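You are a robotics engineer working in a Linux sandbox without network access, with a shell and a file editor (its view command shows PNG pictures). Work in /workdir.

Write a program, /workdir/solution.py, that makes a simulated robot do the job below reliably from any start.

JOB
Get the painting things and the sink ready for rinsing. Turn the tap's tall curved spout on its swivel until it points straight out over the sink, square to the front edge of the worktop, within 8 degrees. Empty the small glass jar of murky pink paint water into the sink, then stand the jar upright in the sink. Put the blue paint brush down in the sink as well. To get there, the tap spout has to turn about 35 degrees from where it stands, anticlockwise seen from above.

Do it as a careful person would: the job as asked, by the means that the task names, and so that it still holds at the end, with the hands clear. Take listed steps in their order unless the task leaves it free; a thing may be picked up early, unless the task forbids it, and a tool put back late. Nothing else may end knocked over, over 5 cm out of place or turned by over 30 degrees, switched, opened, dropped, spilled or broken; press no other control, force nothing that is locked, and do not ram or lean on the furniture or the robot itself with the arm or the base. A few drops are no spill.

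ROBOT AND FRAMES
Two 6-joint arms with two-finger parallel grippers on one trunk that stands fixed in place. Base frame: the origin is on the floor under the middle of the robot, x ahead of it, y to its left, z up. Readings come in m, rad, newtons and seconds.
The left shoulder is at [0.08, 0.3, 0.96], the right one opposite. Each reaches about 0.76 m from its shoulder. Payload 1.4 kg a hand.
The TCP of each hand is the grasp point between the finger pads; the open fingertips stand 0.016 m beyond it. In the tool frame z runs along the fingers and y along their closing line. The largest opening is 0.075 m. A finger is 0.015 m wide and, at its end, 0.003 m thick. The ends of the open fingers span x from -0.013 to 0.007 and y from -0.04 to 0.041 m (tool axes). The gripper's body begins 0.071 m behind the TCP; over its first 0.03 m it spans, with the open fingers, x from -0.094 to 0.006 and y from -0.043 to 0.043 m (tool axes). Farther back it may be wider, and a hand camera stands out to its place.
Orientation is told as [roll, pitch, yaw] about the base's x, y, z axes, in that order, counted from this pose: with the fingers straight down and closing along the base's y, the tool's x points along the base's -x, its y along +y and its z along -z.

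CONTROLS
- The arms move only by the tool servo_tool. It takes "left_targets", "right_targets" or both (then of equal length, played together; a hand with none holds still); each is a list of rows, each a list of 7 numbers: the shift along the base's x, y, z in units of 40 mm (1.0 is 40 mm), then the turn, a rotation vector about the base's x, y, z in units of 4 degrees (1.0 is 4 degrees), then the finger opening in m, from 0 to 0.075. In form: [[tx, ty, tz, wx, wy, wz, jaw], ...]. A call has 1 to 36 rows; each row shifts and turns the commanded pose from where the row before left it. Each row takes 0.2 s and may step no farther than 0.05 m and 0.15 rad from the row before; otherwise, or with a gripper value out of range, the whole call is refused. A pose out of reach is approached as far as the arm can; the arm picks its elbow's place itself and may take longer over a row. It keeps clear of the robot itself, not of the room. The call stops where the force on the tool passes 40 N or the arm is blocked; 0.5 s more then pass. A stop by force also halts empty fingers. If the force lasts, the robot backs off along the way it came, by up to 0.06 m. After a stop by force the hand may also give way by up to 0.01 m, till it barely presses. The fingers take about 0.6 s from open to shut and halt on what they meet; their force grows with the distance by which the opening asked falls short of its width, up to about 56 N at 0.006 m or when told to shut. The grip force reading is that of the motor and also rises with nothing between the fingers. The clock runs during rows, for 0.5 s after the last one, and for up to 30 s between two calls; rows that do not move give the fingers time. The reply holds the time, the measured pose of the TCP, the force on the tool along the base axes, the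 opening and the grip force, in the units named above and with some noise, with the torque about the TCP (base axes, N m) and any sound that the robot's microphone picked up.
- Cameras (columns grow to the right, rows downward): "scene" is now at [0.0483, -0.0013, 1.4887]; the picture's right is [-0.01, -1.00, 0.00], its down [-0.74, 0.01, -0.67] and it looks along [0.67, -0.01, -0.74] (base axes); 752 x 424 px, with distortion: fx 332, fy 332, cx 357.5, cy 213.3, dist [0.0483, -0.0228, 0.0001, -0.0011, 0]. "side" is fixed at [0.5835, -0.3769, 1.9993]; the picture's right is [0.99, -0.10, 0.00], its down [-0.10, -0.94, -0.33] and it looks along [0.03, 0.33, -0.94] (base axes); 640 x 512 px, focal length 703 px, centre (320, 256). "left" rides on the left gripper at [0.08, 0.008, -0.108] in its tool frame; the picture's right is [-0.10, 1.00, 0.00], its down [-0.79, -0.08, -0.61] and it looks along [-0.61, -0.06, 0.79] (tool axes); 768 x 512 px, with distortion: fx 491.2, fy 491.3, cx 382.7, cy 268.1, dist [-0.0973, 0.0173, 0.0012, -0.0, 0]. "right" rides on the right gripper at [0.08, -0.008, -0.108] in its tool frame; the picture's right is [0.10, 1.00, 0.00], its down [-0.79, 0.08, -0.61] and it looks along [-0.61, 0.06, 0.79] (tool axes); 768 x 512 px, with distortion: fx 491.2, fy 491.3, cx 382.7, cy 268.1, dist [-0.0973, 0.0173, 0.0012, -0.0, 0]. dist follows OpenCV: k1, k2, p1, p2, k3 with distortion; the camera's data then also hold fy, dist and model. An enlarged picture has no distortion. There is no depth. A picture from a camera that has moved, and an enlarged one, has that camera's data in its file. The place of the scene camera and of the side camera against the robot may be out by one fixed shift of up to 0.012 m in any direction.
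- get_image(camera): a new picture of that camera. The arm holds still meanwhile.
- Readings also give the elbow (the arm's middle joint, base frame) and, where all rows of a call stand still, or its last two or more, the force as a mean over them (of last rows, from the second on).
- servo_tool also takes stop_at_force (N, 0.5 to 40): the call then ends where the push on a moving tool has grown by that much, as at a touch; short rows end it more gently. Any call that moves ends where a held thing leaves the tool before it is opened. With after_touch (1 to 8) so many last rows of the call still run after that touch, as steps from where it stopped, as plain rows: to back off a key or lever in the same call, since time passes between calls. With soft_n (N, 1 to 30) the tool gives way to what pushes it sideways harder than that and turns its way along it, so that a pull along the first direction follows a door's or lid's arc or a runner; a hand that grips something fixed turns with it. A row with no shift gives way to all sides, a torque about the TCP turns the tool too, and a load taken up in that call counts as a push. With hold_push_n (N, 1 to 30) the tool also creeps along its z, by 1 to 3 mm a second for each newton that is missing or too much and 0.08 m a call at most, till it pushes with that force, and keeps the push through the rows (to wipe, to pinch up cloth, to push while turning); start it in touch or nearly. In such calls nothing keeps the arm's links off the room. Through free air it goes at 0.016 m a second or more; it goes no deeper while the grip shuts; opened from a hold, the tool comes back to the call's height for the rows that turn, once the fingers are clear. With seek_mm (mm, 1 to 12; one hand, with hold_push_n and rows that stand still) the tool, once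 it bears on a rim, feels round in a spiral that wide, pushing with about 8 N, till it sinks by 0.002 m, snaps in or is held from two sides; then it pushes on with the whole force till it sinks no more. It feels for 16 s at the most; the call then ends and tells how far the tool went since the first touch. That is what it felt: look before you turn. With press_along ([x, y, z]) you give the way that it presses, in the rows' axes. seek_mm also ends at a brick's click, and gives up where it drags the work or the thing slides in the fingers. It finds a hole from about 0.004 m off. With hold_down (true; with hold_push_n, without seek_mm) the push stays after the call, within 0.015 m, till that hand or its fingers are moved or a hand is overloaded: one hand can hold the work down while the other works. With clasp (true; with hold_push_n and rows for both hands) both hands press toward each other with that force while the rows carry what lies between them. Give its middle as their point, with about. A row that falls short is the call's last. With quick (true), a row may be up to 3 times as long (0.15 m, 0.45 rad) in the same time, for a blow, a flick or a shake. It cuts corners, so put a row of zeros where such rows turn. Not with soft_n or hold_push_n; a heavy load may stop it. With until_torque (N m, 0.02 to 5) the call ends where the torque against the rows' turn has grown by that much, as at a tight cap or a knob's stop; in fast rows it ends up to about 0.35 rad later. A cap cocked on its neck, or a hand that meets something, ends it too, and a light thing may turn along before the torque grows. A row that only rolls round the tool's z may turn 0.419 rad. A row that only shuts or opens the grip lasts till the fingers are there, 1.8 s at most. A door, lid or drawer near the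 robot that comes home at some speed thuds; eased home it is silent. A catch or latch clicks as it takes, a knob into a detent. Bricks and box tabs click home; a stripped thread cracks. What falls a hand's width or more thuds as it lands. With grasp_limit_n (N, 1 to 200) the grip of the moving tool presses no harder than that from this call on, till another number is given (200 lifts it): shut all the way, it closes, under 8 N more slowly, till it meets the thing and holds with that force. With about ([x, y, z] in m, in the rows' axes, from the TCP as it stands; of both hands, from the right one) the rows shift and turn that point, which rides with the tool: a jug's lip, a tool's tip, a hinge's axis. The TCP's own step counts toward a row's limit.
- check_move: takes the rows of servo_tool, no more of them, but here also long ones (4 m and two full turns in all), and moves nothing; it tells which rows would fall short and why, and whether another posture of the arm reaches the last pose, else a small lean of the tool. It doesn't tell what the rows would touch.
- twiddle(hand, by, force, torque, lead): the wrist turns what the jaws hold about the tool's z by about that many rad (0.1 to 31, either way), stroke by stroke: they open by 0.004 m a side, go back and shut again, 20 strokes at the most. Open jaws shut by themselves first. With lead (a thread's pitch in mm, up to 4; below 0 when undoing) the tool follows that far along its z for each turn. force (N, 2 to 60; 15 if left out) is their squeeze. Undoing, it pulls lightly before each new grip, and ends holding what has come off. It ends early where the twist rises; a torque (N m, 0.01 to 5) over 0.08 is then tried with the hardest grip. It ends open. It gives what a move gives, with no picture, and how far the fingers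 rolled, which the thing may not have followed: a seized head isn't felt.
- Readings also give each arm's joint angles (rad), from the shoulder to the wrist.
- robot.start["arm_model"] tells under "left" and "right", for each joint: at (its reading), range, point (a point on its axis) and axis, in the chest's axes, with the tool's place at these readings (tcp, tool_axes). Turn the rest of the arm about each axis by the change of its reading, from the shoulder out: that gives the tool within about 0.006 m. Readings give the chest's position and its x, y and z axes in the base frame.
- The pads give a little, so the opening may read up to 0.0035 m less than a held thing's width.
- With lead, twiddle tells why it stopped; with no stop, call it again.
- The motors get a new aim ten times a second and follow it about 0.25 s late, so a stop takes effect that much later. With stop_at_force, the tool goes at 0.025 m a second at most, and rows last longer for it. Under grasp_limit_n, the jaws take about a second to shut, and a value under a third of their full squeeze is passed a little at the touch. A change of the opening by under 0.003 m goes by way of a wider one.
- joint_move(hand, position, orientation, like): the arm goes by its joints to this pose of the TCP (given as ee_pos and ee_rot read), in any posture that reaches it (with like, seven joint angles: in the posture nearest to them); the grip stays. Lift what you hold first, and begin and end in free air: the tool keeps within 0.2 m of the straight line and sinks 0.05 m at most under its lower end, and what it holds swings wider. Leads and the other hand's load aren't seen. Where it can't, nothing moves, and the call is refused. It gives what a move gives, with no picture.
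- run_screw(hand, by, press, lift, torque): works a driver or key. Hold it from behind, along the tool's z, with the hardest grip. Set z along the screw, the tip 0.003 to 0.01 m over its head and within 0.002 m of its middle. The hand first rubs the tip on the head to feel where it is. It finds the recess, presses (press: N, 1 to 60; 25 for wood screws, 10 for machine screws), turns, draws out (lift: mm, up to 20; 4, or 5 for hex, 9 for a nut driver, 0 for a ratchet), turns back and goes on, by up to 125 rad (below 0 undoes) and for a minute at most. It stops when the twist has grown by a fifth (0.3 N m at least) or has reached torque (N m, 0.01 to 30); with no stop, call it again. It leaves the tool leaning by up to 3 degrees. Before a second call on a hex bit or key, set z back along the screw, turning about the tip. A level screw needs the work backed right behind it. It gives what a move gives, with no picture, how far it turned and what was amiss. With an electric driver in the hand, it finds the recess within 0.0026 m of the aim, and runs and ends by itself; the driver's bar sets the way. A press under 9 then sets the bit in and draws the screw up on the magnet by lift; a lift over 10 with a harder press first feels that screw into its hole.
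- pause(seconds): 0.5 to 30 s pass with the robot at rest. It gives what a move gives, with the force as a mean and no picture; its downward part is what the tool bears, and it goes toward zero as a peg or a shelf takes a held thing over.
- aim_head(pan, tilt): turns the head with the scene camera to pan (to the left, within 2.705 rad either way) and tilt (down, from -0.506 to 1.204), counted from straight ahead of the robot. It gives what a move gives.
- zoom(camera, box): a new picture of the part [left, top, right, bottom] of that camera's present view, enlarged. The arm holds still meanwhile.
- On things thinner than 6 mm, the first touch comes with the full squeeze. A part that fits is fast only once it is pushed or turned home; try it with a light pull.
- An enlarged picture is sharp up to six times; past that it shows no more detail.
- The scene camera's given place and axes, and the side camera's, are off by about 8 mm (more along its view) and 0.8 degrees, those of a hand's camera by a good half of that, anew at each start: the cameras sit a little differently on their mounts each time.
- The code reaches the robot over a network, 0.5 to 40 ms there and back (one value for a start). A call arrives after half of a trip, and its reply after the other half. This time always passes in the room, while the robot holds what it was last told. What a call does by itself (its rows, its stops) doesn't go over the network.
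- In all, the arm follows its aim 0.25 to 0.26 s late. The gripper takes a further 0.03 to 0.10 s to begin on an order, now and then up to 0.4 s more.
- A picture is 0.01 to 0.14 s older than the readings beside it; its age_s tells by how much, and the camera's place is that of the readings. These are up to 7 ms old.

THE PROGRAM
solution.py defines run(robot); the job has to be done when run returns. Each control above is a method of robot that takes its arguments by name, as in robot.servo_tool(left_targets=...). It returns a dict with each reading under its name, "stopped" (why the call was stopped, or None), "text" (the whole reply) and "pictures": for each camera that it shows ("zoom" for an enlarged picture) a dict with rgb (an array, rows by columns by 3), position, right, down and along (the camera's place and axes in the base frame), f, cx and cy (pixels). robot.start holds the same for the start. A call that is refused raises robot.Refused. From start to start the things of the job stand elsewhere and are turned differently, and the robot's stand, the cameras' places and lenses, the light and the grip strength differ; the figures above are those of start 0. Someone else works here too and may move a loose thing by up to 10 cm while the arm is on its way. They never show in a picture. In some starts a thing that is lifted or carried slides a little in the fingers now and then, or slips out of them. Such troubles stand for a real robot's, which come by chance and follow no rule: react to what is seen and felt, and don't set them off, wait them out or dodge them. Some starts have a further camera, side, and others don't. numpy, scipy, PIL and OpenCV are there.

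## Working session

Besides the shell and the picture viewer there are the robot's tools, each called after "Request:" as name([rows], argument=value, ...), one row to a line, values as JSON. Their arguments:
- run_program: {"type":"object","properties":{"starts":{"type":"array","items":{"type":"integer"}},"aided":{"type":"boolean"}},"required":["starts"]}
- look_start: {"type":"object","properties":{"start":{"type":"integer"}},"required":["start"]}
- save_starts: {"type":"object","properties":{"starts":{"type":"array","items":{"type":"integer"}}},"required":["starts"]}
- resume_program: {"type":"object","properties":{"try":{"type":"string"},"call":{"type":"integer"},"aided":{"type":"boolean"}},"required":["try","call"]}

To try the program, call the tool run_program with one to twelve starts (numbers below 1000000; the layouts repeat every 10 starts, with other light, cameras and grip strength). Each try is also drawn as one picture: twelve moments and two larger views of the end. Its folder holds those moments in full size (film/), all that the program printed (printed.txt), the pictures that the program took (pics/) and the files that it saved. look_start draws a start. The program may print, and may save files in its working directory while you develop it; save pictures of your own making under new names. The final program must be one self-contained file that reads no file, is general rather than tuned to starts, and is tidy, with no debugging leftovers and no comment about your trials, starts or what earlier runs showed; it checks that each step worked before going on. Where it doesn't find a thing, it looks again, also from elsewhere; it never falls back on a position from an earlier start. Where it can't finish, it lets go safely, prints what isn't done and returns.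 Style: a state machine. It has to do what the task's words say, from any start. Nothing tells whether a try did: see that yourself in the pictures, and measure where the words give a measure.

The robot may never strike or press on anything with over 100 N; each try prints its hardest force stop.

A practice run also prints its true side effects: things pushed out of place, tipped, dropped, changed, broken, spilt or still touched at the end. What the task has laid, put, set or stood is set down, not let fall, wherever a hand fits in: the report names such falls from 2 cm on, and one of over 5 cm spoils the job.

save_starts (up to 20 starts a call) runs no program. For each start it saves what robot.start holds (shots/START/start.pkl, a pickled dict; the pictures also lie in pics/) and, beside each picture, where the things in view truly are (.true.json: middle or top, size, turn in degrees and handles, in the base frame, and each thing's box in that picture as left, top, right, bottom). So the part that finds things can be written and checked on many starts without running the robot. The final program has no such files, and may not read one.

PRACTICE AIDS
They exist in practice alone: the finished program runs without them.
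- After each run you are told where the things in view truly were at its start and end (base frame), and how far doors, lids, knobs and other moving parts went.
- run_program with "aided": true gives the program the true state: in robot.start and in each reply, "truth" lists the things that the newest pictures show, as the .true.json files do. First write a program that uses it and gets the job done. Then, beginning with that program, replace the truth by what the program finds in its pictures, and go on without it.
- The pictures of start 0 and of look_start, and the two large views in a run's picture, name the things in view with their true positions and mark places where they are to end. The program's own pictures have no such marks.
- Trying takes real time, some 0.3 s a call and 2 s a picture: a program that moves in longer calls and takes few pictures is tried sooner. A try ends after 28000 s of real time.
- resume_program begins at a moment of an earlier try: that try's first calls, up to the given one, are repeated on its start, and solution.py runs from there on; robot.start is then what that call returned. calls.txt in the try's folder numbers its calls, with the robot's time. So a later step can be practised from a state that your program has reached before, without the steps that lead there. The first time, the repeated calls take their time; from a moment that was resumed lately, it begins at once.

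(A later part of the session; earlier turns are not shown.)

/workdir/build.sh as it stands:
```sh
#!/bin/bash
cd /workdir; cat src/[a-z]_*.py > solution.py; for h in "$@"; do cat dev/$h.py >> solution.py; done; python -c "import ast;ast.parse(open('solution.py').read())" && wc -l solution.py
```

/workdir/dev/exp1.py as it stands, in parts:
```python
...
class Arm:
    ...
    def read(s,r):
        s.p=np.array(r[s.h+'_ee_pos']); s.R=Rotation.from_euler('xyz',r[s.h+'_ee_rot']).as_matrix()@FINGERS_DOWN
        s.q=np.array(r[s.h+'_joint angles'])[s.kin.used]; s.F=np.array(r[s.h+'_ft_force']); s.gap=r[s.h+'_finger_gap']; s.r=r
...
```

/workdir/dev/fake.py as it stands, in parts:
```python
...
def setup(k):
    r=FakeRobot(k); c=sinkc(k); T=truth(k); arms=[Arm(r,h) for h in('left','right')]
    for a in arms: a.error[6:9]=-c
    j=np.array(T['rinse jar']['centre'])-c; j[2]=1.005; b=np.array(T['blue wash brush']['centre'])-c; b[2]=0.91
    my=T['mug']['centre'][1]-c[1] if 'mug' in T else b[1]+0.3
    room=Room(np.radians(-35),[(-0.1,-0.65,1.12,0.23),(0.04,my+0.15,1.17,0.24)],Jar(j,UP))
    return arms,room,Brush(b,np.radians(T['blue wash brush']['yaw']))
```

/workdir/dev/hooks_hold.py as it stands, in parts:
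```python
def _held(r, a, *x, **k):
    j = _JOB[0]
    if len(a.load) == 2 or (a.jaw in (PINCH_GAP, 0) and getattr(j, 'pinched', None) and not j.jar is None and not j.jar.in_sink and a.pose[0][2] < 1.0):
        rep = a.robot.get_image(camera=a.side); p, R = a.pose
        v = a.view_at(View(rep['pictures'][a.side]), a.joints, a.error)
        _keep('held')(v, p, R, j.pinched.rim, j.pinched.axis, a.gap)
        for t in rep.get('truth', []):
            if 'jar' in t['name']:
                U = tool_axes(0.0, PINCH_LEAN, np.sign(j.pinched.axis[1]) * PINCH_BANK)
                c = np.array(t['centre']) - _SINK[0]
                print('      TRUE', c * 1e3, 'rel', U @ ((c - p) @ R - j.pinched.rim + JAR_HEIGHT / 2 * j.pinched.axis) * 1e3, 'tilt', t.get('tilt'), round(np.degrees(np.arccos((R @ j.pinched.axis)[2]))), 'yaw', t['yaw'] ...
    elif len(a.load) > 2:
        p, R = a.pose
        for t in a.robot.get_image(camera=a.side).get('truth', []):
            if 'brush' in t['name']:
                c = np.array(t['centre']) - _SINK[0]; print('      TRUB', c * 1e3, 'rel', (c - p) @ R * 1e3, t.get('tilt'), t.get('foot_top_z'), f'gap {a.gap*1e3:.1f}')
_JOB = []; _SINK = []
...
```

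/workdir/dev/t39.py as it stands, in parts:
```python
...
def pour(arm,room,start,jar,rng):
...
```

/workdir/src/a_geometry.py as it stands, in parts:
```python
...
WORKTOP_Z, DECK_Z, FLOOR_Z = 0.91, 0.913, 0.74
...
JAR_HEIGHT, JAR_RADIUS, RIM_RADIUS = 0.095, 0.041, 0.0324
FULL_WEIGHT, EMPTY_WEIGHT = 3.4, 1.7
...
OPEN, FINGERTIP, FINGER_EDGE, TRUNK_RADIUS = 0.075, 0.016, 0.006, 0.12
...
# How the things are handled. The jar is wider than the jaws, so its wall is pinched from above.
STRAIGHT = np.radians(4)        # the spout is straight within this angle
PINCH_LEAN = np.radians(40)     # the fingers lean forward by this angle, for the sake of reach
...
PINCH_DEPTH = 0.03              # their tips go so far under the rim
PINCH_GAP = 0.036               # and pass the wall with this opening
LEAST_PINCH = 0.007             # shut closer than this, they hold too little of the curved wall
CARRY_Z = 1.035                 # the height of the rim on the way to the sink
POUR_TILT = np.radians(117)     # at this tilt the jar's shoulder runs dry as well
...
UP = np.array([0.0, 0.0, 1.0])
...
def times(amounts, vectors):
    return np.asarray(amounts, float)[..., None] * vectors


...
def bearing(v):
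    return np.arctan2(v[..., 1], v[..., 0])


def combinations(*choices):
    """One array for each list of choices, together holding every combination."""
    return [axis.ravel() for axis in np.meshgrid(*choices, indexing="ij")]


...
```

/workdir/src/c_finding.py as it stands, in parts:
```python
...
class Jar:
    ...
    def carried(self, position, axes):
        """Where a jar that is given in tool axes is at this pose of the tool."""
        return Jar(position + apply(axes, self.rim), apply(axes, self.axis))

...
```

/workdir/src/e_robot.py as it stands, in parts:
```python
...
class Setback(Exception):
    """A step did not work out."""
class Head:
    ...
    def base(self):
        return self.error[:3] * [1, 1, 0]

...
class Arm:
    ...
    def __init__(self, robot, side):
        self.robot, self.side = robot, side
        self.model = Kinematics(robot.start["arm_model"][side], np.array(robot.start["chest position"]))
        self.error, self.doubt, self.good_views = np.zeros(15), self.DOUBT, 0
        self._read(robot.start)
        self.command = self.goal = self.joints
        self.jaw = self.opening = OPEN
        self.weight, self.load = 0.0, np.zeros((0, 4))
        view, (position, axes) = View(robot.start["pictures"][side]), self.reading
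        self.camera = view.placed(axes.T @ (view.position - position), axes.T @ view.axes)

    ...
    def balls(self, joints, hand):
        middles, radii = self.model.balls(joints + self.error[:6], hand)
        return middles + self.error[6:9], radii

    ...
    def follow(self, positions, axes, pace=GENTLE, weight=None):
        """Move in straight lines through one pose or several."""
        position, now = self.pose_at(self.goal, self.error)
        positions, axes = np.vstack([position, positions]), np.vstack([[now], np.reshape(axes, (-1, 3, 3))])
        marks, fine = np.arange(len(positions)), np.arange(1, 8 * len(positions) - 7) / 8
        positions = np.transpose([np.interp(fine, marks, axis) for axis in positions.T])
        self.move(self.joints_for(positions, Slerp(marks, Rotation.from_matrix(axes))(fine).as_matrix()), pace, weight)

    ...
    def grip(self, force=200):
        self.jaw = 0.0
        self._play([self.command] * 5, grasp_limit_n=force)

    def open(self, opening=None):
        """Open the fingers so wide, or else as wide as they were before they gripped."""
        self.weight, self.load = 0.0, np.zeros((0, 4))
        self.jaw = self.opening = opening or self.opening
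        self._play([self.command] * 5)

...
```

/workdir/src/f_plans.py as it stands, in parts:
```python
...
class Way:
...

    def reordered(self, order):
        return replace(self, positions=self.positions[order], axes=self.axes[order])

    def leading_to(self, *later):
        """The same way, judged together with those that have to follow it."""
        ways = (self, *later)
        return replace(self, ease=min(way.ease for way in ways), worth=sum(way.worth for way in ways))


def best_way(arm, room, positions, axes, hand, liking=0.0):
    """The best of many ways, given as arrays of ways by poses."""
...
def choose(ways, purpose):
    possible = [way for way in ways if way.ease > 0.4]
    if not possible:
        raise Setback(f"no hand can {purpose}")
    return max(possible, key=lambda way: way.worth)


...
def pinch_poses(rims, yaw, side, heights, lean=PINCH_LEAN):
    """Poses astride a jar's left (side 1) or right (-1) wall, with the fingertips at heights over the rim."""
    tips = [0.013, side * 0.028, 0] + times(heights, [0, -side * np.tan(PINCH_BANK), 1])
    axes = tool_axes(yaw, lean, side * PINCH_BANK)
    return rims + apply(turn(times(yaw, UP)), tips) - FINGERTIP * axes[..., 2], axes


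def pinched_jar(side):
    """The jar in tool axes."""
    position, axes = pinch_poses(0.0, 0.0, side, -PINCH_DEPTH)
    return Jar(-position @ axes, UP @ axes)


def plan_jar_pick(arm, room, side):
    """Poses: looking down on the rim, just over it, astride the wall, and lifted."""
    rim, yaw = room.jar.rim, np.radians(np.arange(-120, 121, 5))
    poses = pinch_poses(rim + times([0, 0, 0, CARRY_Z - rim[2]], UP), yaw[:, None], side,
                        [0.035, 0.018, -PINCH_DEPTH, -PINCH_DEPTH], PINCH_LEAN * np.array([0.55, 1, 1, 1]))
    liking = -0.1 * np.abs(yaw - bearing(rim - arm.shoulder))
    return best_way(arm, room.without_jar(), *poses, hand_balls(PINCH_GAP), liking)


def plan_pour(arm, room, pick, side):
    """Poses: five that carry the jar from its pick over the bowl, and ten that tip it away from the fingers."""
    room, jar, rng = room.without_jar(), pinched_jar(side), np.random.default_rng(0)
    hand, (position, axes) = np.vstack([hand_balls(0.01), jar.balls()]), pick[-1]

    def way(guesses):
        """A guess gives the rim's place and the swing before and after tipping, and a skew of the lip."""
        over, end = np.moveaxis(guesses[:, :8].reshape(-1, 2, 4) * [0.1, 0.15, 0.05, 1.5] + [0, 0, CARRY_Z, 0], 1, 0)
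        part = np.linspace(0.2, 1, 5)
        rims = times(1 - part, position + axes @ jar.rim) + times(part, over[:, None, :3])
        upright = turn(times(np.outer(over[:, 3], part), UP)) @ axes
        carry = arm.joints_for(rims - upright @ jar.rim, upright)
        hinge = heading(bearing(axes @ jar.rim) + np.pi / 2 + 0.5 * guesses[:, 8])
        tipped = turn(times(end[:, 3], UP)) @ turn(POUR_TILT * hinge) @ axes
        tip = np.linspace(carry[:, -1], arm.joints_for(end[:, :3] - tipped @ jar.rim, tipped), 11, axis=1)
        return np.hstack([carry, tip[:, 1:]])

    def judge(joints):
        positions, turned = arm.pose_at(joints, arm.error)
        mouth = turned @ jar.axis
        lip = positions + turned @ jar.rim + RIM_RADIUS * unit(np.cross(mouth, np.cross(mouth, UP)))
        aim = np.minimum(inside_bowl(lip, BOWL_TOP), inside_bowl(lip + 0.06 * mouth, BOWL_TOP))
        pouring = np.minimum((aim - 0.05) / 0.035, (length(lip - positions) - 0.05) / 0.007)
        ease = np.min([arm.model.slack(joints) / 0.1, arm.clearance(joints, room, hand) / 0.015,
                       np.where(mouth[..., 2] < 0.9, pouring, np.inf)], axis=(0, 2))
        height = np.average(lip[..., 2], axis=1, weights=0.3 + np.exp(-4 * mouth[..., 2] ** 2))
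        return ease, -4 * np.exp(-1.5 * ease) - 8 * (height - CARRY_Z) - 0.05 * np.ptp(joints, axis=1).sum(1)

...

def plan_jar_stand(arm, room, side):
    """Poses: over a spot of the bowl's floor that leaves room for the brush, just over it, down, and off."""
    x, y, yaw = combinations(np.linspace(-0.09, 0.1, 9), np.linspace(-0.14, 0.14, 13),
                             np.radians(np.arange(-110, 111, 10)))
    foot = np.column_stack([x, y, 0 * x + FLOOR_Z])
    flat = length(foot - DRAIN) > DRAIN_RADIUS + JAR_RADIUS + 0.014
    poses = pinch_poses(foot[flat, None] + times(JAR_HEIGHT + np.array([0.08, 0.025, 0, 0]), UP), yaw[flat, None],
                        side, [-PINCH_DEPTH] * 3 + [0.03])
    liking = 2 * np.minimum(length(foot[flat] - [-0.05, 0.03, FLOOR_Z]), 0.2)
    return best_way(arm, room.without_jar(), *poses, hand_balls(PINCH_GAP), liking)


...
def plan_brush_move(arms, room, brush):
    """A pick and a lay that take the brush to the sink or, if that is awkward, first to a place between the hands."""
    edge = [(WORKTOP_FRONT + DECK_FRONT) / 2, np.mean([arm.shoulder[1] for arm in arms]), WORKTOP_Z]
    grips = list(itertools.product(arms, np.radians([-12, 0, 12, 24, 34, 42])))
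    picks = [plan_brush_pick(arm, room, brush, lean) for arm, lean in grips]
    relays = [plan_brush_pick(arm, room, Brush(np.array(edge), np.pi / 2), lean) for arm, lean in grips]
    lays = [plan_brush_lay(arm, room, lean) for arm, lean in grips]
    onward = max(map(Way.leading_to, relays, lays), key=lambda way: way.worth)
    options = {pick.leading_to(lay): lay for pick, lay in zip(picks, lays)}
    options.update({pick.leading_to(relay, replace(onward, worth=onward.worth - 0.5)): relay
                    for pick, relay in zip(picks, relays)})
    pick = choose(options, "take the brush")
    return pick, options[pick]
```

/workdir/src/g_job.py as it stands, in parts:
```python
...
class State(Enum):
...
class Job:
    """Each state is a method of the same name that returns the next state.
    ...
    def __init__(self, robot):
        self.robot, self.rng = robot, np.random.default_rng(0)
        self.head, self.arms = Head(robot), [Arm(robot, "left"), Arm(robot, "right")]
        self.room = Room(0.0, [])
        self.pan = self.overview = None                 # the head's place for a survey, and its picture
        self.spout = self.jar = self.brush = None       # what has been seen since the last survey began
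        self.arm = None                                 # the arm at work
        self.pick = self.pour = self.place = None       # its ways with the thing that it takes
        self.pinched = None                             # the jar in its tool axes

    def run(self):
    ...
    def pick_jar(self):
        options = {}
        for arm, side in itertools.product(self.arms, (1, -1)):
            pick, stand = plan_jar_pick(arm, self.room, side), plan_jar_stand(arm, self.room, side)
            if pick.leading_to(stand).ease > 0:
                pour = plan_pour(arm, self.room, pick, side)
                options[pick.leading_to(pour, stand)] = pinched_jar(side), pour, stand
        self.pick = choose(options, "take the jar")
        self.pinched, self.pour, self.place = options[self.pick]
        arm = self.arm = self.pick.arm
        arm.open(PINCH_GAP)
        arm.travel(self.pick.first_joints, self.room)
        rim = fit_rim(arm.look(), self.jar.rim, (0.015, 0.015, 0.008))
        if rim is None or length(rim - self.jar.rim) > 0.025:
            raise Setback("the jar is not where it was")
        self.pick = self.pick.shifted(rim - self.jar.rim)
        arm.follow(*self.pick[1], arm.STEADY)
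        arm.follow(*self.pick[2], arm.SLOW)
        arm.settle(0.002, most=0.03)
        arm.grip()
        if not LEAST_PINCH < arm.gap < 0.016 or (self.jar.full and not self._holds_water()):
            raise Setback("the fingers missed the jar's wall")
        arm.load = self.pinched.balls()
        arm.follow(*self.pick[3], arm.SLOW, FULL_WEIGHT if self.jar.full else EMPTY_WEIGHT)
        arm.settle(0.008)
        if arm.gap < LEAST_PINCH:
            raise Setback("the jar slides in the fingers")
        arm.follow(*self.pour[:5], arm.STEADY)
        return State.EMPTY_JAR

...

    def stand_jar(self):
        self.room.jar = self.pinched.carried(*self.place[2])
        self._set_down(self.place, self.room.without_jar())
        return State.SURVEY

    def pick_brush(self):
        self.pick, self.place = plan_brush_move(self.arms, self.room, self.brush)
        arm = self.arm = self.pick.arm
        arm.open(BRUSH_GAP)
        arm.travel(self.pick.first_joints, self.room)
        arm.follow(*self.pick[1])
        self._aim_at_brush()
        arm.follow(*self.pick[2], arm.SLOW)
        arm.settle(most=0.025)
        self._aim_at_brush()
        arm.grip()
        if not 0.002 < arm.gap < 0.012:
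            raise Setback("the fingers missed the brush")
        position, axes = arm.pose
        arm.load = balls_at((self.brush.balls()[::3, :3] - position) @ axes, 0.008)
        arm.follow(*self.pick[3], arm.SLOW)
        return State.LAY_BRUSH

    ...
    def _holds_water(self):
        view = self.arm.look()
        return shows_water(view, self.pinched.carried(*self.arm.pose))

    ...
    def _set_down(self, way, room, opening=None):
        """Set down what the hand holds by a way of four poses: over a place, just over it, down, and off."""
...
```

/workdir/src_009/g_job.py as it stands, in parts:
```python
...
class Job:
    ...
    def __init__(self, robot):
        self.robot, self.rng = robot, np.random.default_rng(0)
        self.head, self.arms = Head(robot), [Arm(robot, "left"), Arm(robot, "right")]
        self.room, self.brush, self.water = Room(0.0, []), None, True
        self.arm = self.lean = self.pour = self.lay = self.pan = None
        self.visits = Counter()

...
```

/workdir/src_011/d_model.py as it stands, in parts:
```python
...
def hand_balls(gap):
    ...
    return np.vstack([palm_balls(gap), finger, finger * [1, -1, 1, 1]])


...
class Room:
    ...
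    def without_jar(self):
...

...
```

```bash
cd /workdir; python - <<'EOF'
p='src/a_geometry.py'; s=open(p).read()
s=s.replace("STRAIGHT = np.radians(4) ","STRAIGHT = np.radians(5) ")
s=s.replace("CARRY_Z = 1.035 ","PIVOT_PER_GAP = 55.0            # as the jar pivots toward the line of the fingers, they close further\nCARRY_Z = 1.035 ")
open(p,'w').write(s)
p='src/f_plans.py'; s=open(p).read()
s=s.replace('''def pinched_jar(side):
    """The jar in tool axes."""
    position, axes = pinch_poses(0.0, 0.0, side, -PINCH_DEPTH)''','''def pinched_jar(side, lean=PINCH_LEAN):
    """The jar in tool axes."""
    position, axes = pinch_poses(0.0, 0.0, side, -PINCH_DEPTH, lean)''')
s=s.replace("def plan_jar_stand(arm, room, side):","def plan_jar_stand(arm, room, side, lean=PINCH_LEAN):").replace("side, [-PINCH_DEPTH] * 3 + [0.03])","side, [-PINCH_DEPTH] * 3 + [0.03], lean)")
open(p,'w').write(s)
p='src/g_job.py'; s=open(p).read()
s=s.replace("""                options[pick.leading_to(pour, stand)] = pinched_jar(side), pour, stand
""","""                options[pick.leading_to(pour, stand)] = side, pour
""").replace("self.pinched, self.pour, self.place = options[self.pick]","self.side, self.pour = options[self.pick]")
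s=s.replace("arm.load = self.pinched.balls()","arm.load = pinched_jar(self.side).balls()").replace("self.pinched.carried(*self.arm.pose)","pinched_jar(self.side).carried(*self.arm.pose)")
s=s.replace("        self.pinched = None                             # the jar in its tool axes\n","        self.side = None                                # the side of the jar that it pinches\n")
a=s.index("    def stand_jar(self):"); b=s.index("    def pick_brush(self):")
s=s[:a]+'''    def stand_jar(self):
        """Stand the jar down, leaning the hand less by as much as the jar has pivoted in the fingers."""
        arm = self.arm
        leans = PINCH_LEAN - PIVOT_PER_GAP * np.linspace(arm.first_gap - arm.gap, 0, 3)
        options = {plan_jar_stand(arm, self.room, self.side, lean).liked(-5 * lean): lean for lean in leans}
        stand = choose(options, "stand the jar in the sink")
        self.room.jar = pinched_jar(self.side, options[stand]).carried(*stand[2])
        self._set_down(stand, self.room.without_jar())
        return State.SURVEY

'''+s[b:]
s=s.replace("self.pick = self.pour = self.place = None       #","self.pick = self.pour = self.lay = None         #").replace("self.place","self.lay")
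open(p,'w').write(s)
p='src/f_plans.py'; s=open(p).read()
s=s.replace('''    def reordered(self''','''    def liked(self, more):
        return replace(self, worth=self.worth + more)

    def reordered(self''')
s=s.replace('''    options.update({pick.leading_to(relay, replace(onward, worth=onward.worth - 0.5)): relay
                    for pick, relay in zip(picks, relays)})''','''    options.update({pick.leading_to(relay, onward).liked(-0.5): relay for pick, relay in zip(picks, relays)})''')
open(p,'w').write(s)
p='src/e_robot.py'; s=open(p).read()
s=s.replace("self.jaw = self.opening = OPEN\n","self.jaw = self.opening = self.first_gap = OPEN\n").replace('''grasp_limit_n=force)
''','''grasp_limit_n=force)
        self.first_gap = self.gap
''')
open(p,'w').write(s)
p='dev/hooks_hold.py'; s=open(p).read()
s=s.replace("    j = _JOB[0]\n","    j = _JOB[0]; j.pinched = j.side and pinched_jar(j.side)\n")
open(p,'w').write(s)
EOF
cat > dev/t44.py <<'EOF'
from fake import *
from multiprocessing import Pool
import sys
def best(arms,room):
    o=[]
    for arm,s in itertools.product(arms,(1,-1)):
        pick=plan_jar_pick(arm,room,s)
        if pick.ease<=0: continue
        st=ST[arm.side,s]
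        if st.ease>0: o.append((pick.ease,pick.leading_to(plan_pour(arm,room,pick,s),st).ease))
        else: o.append((pick.ease,-1))
        if o[-1][1]>0.9: break
    if not o or max(x[0] for x in o)<0.4: return '.'
    e=max(x[1] for x in o); return '#' if e>0.9 else '+' if e>0.4 else 'p'
def one(k):
    global ST
    arms,room,brush=setup(k); room.spout=0.0; ST={(a.side,s):plan_jar_stand(a,room,s) for a in arms for s in(1,-1)}; j=room.jar.rim; L=[]
    for x,x2 in zip(np.linspace(0.11,-0.12,5),np.linspace(-0.21,-0.29,5)):
        L.append(''.join(best(arms,replace(room,jar=Jar(np.array([x,y,FLOOR_Z+JAR_HEIGHT]),UP))) for y in np.linspace(0.16,-0.16,7))+' '+
          (''.join(best(arms,replace(room,jar=Jar(np.array([x2,j[1]+y,1.005]),UP))) for y in np.linspace(0.1,-0.1,5)) if len(L)%2==0 else '     '))
    return L
R=Pool(2).map(one,range(10))
for i in range(5): print(' | '.join(r[i] for r in R))
EOF
cd dev; time OMP_NUM_THREADS=1 python t44.py
```

```text
....... .#### | ....... ##### | ....... ##### | ....... .#### | ....... ####. | ....... ..### | ....... ##### | ....... .#### | ....... ##### | ....... #####
.......       | .......       | .......       | .......       | .......       | .......       | .......       | .......       | .......       | .......      
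....... ##### | ..#.#.. ##### | ....... ##### | ....... ##### | ....... ##### | ....... +#### | ...+##. ##### | ....... ##### | ....... ##### | ...+##. #####
...++++       | #######       | .......       | .+++++.       | .......       | .......       | #######       | .......       | .......       | #######      
.###+## ##### | ####### ##### | ...#+.. ##### | ####### ##### | ....... ##### | ...#+.. ##### | ####### ##### | ....... ##### | ...#+.. ##### | ####### #####
real	3m30.927s
user	6m1.651s
sys	0m8.608s
```

```bash
cd /workdir; python - <<'EOF'
p='src/f_plans.py'; s=open(p).read()
a=s.index("    rim, yaw = room.jar.rim, np.radians"); b=s.index("def plan_pour")
s=s[:a]+'''    rim, (yaw, steeper) = room.jar.rim, combinations(np.radians(np.arange(-120, 121, 5)), [0.3, 0.2, 0.1, 0.0])
    poses = pinch_poses(rim + times([0, 0, 0, 0.03], UP), yaw[:, None], side, [0.035, 0.018] + [-PINCH_DEPTH] * 2,
                        PINCH_LEAN - np.outer(steeper, [1, 0, 0, 0]))
    liking = 4 * steeper - 0.1 * np.abs(yaw - bearing(rim - arm.shoulder))
    return best_way(arm, room.without_jar(), *poses, hand_balls(PINCH_GAP), liking)


'''+s[b:]
s=s.replace("+ [0, 0, CARRY_Z, 0], 1, 0)","+ [0, 0, 1.03, 0], 1, 0)").replace("- 8 * (height - CARRY_Z)","- 8 * height")
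open(p,'w').write(s)
p='src/a_geometry.py'; s=open(p).read()
import re
s=re.sub(r"CARRY_Z = .*\n","",s)
open(p,'w').write(s)
p='dev/t44.py'; s=open(p).read()
s=s.replace("if len(L)%2==0 else '     '","if 0 else ''").replace("range(10)","[0,1,2,3,4,6]")
open(p,'w').write(s)
EOF
cd dev; time OMP_NUM_THREADS=1 python t44.py
```

```text
.......  | .......  | .......  | .......  | .......  | ....... 
.......  | #######  | .......  | .......  | .......  | .###### 
..#####  | #######  | ....###  | #######  | #+...+#  | ####### 
#######  | #######  | .######  | #######  | #+###+#  | ####### 
#######  | #######  | #######  | #######  | p.###.#  | ####### 
real	2m4.395s
user	3m29.910s
sys	0m5.152s
```

```bash
cd /workdir; cat > dev/exp_fault.py <<'EOF'

_once = [True]; _empty = Job.empty_jar
def _faulty(self):
    if _once:
        _once.pop()
        k = round(self.head.base[1] * 20)
        if k in (0, 4): self.arm.weight = FULL_WEIGHT; return State.STAND_JAR
        if k == 2: self.arm.follow(*self.pour[5:9])
        self.arm.open(); raise Setback('TEST DROP')
    return _empty(self)
Job.empty_jar = _faulty
EOF
bash build.sh hooks exp_fault
```

```text
1458 solution.py
```

Request:
run_program(starts=[49,4,0,3,2,8], aided=true)

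```text
start 49: the program ran to its end; ended at 205 s after 96 calls; force stops 0; side effects: spilled 5 ml or g; rinse jar was dropped, not set down; something was spilt; picture: runs/016_start49/film.png
truly, at the start (base frame, m): tap spout middle [0.798, -0.205, 1.182], turned to -35.0 degrees (shut 0.0, open 60.0); rinse jar middle [0.355, -0.263, 0.958], turned -91.0 degrees; sink bowl middle [0.629, -0.25, 0.752], turned -90.0 degrees; sink bowl inside top [0.627, -0.25, 0.74], turned -90.0 degrees; blue wash brush middle [0.38, -0.117, 0.914], turned -90.0 degrees; mug middle [0.55, 0.262, 0.957], turned -60.0 degrees; tap lever middle [0.862, -0.31, 0.982], turned to 0.0 degrees (shut 0.0, open 40.0); water jug middle [0.65, 0.413, 1.015], turned -90.0 degrees; plug middle [0.856, -0.06, 0.926], turned -90.0 degrees
truly, at the end (base frame, m): tap spout middle [0.784, -0.25, 1.182], turned to -0.0 degrees (shut 0.0, open 60.0); rinse jar middle [0.731, -0.087, 0.788], turned 81.0 degrees; sink bowl middle [0.629, -0.25, 0.752], turned -90.0 degrees; sink bowl inside top [0.627, -0.25, 0.74], turned -90.0 degrees; blue wash brush middle [0.38, -0.117, 0.914], turned -90.0 degrees; mug middle [0.55, 0.262, 0.957], turned -60.0 degrees
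truly, parts that move: tap spout turns from 0 (shut) to 60 (open) degrees: -35 at the start, -35 to -0 on the way, -0 at the end; tap lever turns from 0 (shut) to 40 (open) degrees: 0 at the start, 0 to 0 on the way, 0 at the end

start 4: the program ran to its end; ended at 278 s after 109 calls; force stops 0; side effects: none; picture: runs/016_start4/film.png
truly, at the start (base frame, m): tap spout middle [0.848, 0.045, 1.182], turned to -35.0 degrees (shut 0.0, open 60.0); rinse jar middle [0.401, 0.133, 0.958], turned 176.0 degrees; sink bowl middle [0.679, 0.0, 0.752], turned -90.0 degrees; sink bowl inside top [0.677, 0.0, 0.74], turned -90.0 degrees; blue wash brush middle [0.526, 0.372, 0.914], turned 18.0 degrees
truly, at the end (base frame, m): tap spout middle [0.834, 0.004, 1.182], turned to -2.6 degrees (shut 0.0, open 60.0); rinse jar middle [0.59, 0.03, 0.788], turned 130.0 degrees; sink bowl middle [0.679, 0.0, 0.752], turned -90.0 degrees; sink bowl inside top [0.677, 0.0, 0.74], turned -90.0 degrees; blue wash brush middle [0.713, 0.112, 0.744], turned -31.0 degrees
truly, parts that move: tap spout turns from 0 (shut) to 60 (open) degrees: -35 at the start, -35 to -2.6 on the way, -2.6 at the end; tap lever turns from 0 (shut) to 40 (open) degrees: 0 at the start, 0 to 0 on the way, 0 at the end; left sink cupboard door turns from 0 (shut) to 94 (open) degrees: 0 at the start, 0 to 0 on the way, 0 at the end

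start 0: the program ran to its end; ended at 304 s after 119 calls; force stops 0; side effects: none; picture: runs/016_start0/film.png
truly, at the start (base frame, m): tap spout middle [0.848, -0.155, 1.182], turned to -35.0 degrees (shut 0.0, open 60.0); rinse jar middle [0.409, -0.11, 0.958], turned 170.0 degrees; sink bowl middle [0.679, -0.2, 0.752], turned -90.0 degrees; sink bowl inside top [0.677, -0.2, 0.74], turned -90.0 degrees; blue wash brush middle [0.404, 0.121, 0.914], turned -69.0 degrees; mug middle [0.6, 0.391, 0.957], turned -60.0 degrees; cupboard door middle [0.411, 0.528, 0.515], turned to 0.0 degrees (shut 0.0, open 94.0)
truly, at the end (base frame, m): tap spout middle [0.834, -0.204, 1.182], turned to 2.7 degrees (shut 0.0, open 60.0); rinse jar middle [0.612, -0.068, 0.788], turned -158.0 degrees; sink bowl middle [0.679, -0.2, 0.752], turned -90.0 degrees; sink bowl inside top [0.677, -0.2, 0.74], turned -90.0 degrees; blue wash brush middle [0.718, -0.284, 0.744], turned 150.0 degrees
truly, parts that move: tap spout turns from 0 (shut) to 60 (open) degrees: -35 at the start, -35 to 7.9 on the way, 2.7 at the end; cupboard door turns from 0 (shut) to 94 (open) degrees: 0 at the start, 0 to 0 on the way, 0 at the end; tap lever turns from 0 (shut) to 40 (open) degrees: 0 at the start, 0 to 0 on the way, 0 at the end; left sink cupboard door turns from 0 (shut) to 94 (open) degrees: 0 at the start, 0 to 0 on the way, 0 at the end; right sink cupboard door turns from 0 (shut) to 94 (open) degrees: 0 at the start, 0 to 0 on the way, 0 at the end

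start 3: the program ran to its end; ended at 255 s after 102 calls; force stops 0; side effects: rinse jar was dropped, not set down; something was spilt; picture: runs/016_start3/film.png
truly, at the start (base frame, m): tap spout middle [0.848, -0.255, 1.182], turned to -35.0 degrees (shut 0.0, open 60.0); rinse jar middle [0.41, -0.103, 0.958], turned 41.0 degrees; sink bowl middle [0.679, -0.3, 0.752], turned -90.0 degrees; sink bowl inside top [0.677, -0.3, 0.74], turned -90.0 degrees; blue wash brush middle [0.551, 0.075, 0.914], turned 57.0 degrees; mug middle [0.6, 0.404, 0.957], turned -60.0 degrees; cupboard door middle [0.411, 0.428, 0.515], turned to 0.0 degrees (shut 0.0, open 94.0)
truly, at the end (base frame, m): tap spout middle [0.834, -0.299, 1.182], turned to -0.6 degrees (shut 0.0, open 60.0); rinse jar middle [0.557, -0.271, 0.788], turned -22.0 degrees; sink bowl middle [0.679, -0.3, 0.752], turned -90.0 degrees; sink bowl inside top [0.677, -0.3, 0.74], turned -90.0 degrees; blue wash brush middle [0.719, -0.212, 0.744], turned -27.0 degrees
truly, parts that move: tap spout turns from 0 (shut) to 60 (open) degrees: -35 at the start, -35 to -0.6 on the way, -0.6 at the end; cupboard door turns from 0 (shut) to 94 (open) degrees: 0 at the start, 0 to 0 on the way, 0 at the end; tap lever turns from 0 (shut) to 40 (open) degrees: 0 at the start, 0 to 0 on the way, 0 at the end

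start 2: the program ran to its end; ended at 292 s after 115 calls; force stops 0; side effects: rinse jar tipped; spilled 138 ml or g; rinse jar was dropped, not set down; something was spilt; picture: runs/016_start2/film.png
truly, at the start (base frame, m): tap spout middle [0.848, -0.055, 1.182], turned to -35.0 degrees (shut 0.0, open 60.0); rinse jar middle [0.41, -0.279, 0.958], turned -82.0 degrees; sink bowl middle [0.679, -0.1, 0.752], turned -90.0 degrees; sink bowl inside top [0.677, -0.1, 0.74], turned -90.0 degrees; blue wash brush middle [0.413, -0.124, 0.914], turned -79.0 degrees; mug middle [0.6, 0.261, 0.957], turned -60.0 degrees; water jug middle [0.7, 0.411, 1.015], turned -90.0 degrees
truly, at the end (base frame, m): tap spout middle [0.834, -0.095, 1.182], turned to -4.0 degrees (shut 0.0, open 60.0); rinse jar middle [0.63, -0.397, 0.951], turned -87.0 degrees; sink bowl middle [0.679, -0.1, 0.752], turned -90.0 degrees; sink bowl inside top [0.677, -0.1, 0.74], turned -90.0 degrees; blue wash brush middle [0.413, -0.124, 0.914], turned -79.0 degrees
truly, parts that move: tap spout turns from 0 (shut) to 60 (open) degrees: -35 at the start, -35 to -4 on the way, -4 at the end; tap lever turns from 0 (shut) to 40 (open) degrees: 0 at the start, 0 to 0 on the way, 0 at the end

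start 8: the program ran to its end; ended at 331 s after 129 calls; force stops 0; side effects: rinse jar tipped; spilled 132 ml or g; rinse jar was dropped, not set down; something was spilt; picture: runs/016_start8/film.png
truly, at the start (base frame, m): tap spout middle [0.848, -0.055, 1.182], turned to -35.0 degrees (shut 0.0, open 60.0); rinse jar middle [0.409, -0.195, 0.958], turned 16.0 degrees; sink bowl middle [0.679, -0.1, 0.752], turned -90.0 degrees; sink bowl inside top [0.677, -0.1, 0.74], turned -90.0 degrees; blue wash brush middle [0.43, 0.015, 0.914], turned -90.0 degrees; mug middle [0.6, 0.395, 0.957], turned -60.0 degrees
truly, at the end (base frame, m): tap spout middle [0.834, -0.098, 1.182], turned to -1.2 degrees (shut 0.0, open 60.0); rinse jar middle [0.765, -0.6, 0.951], turned 126.0 degrees; sink bowl middle [0.679, -0.1, 0.752], turned -90.0 degrees; sink bowl inside top [0.677, -0.1, 0.74], turned -90.0 degrees; blue wash brush middle [0.43, 0.015, 0.914], turned -90.0 degrees; mug middle [0.6, 0.395, 0.957], turned -60.0 degrees
truly, parts that move: tap spout turns from 0 (shut) to 60 (open) degrees: -35 at the start, -35 to -1.2 on the way, -1.2 at the end; tap lever turns from 0 (shut) to 40 (open) degrees: 0 at the start, 0 to 0 on the way, 0 at the end
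```

```bash
cd /workdir && ls && cat build.sh brief.sh show.sh && wc -l src/* && bash brief.sh 016 | head -250
```

```text
brief.sh
build.sh
dev
dump.py
mont.py
pics
runs
shots
show.sh
solution.py
src
src_009
src_011
start0
v
#!/bin/bash
cd /workdir; cat src/[a-z]_*.py > solution.py; for h in "$@"; do cat dev/$h.py >> solution.py; done; python -c "import ast;ast.parse(open('solution.py').read())" && wc -l solution.py
#!/bin/bash
for d in /workdir/runs/$1*; do echo "## $(basename $d): $(grep '^==' $d/printed.txt | sed 's/== //; s/RAISE_ARMS//; s/FIND_SINK//; s/CALIBRATE//; s/SURVEY/./' | tr '\n' ' ')"; echo "   shares $(grep 'cal 342' $d/printed.txt | sed 's/.*share //; s/ .*//' | tr '\n' ' ')"; grep -v '^ \|^==' $d/printed.txt | cut -c1-150; grep -o "#[0-9]* .*{.*}" $d/printed.txt | sed 's/ at .*{/ {/' | cut -c1-150; if [ -n "$2" ]; then grep -E "$2" $d/printed.txt | sed 's/  */ /g; s/array//g; s/, dtype=float32//; s/\[ /[/g; s/[()]//g' | tr '\n' ';'; echo; fi; done
#!/bin/bash
# show.sh run [from-regex] [to-regex]
sed 's/  */ /g; s/array//g; s/, dtype=float32//; s/\[ /[/g' /workdir/runs/$1*/printed.txt | sed -n "/${2:-RAISE}/,/${3:-ZZZ}/p" | grep -v "cal 94"
  132 src/a_geometry.py
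  196 src/b_cameras.py
  196 src/c_finding.py
  119 src/d_model.py
  248 src/e_robot.py
  223 src/f_plans.py
  280 src/g_job.py
 1394 total
## 016_start0:   .  .  . TURN_SPOUT . TURN_SPOUT . PICK_JAR STAND_JAR . PICK_BRUSH LAY_BRUSH . 
   shares 0.96 0.96 0.92 0.83 0.70 0.86 0.90 0.94 0.89 0.79 
## 016_start2:   .  .  . TURN_SPOUT . PICK_JAR RECOVER . SEARCH GIVE_UP 
   shares 0.93 0.95 0.89 0.82 0.93 0.89 0.83 0.80 0.85 0.85 0.95 0.93 
EMPTY_JAR: TEST DROP
Not seen to be done: empty the jar into the sink; stand the jar in the sink; put the brush in the sink
#76 t212 r {'heard': 'thud'}
## 016_start3:   .  .  . TURN_SPOUT . PICK_JAR RECOVER . PICK_BRUSH LAY_BRUSH . 
   shares 0.97 0.96 0.90 0.94 0.92 0.85 0.83 0.96 0.90 0.77 
EMPTY_JAR: TEST DROP
#68 t183 r {'heard': 'thud'}
## 016_start4:   .  .  . TURN_SPOUT . PICK_JAR STAND_JAR . PICK_BRUSH LAY_BRUSH . 
   shares 0.96 0.96 0.84 0.61 0.65 0.83 0.85 0.89 0.71 0.72 0.93 0.71 
## 016_start49:   .  .  . TURN_SPOUT . PICK_JAR RECOVER . PICK_JAR RECOVER . PICK_JAR RECOVER . PICK_JAR RECOVER . PICK_JAR RECOVER . PICK_JAR RECOVER . PICK_JAR RECOVER . GIVE_UP 
   shares 0.93 0.93 0.87 0.89 0.76 0.89 0.95 0.75 0.92 0.94 
EMPTY_JAR: TEST DROP
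PICK_JAR: no hand can take the jar
PICK_JAR: no hand can take the jar
PICK_JAR: no hand can take the jar
PICK_JAR: no hand can take the jar
PICK_JAR: no hand can take the jar
PICK_JAR: no hand can take the jar
Not seen to be done: empty the jar into the sink; put the brush in the sink
#71 t189 r {'heard': 'thud, thud'}
## 016_start8:   .  .  . TURN_SPOUT . TURN_SPOUT . PICK_JAR RECOVER . SEARCH GIVE_UP 
   shares 0.96 0.96 0.88 0.83 0.90 0.77 0.78 0.75 0.90 0.87 0.91 0.91 
EMPTY_JAR: TEST DROP
Not seen to be done: empty the jar into the sink; stand the jar in the sink; put the brush in the sink
#91 t252 r {'heard': 'thud'}
```

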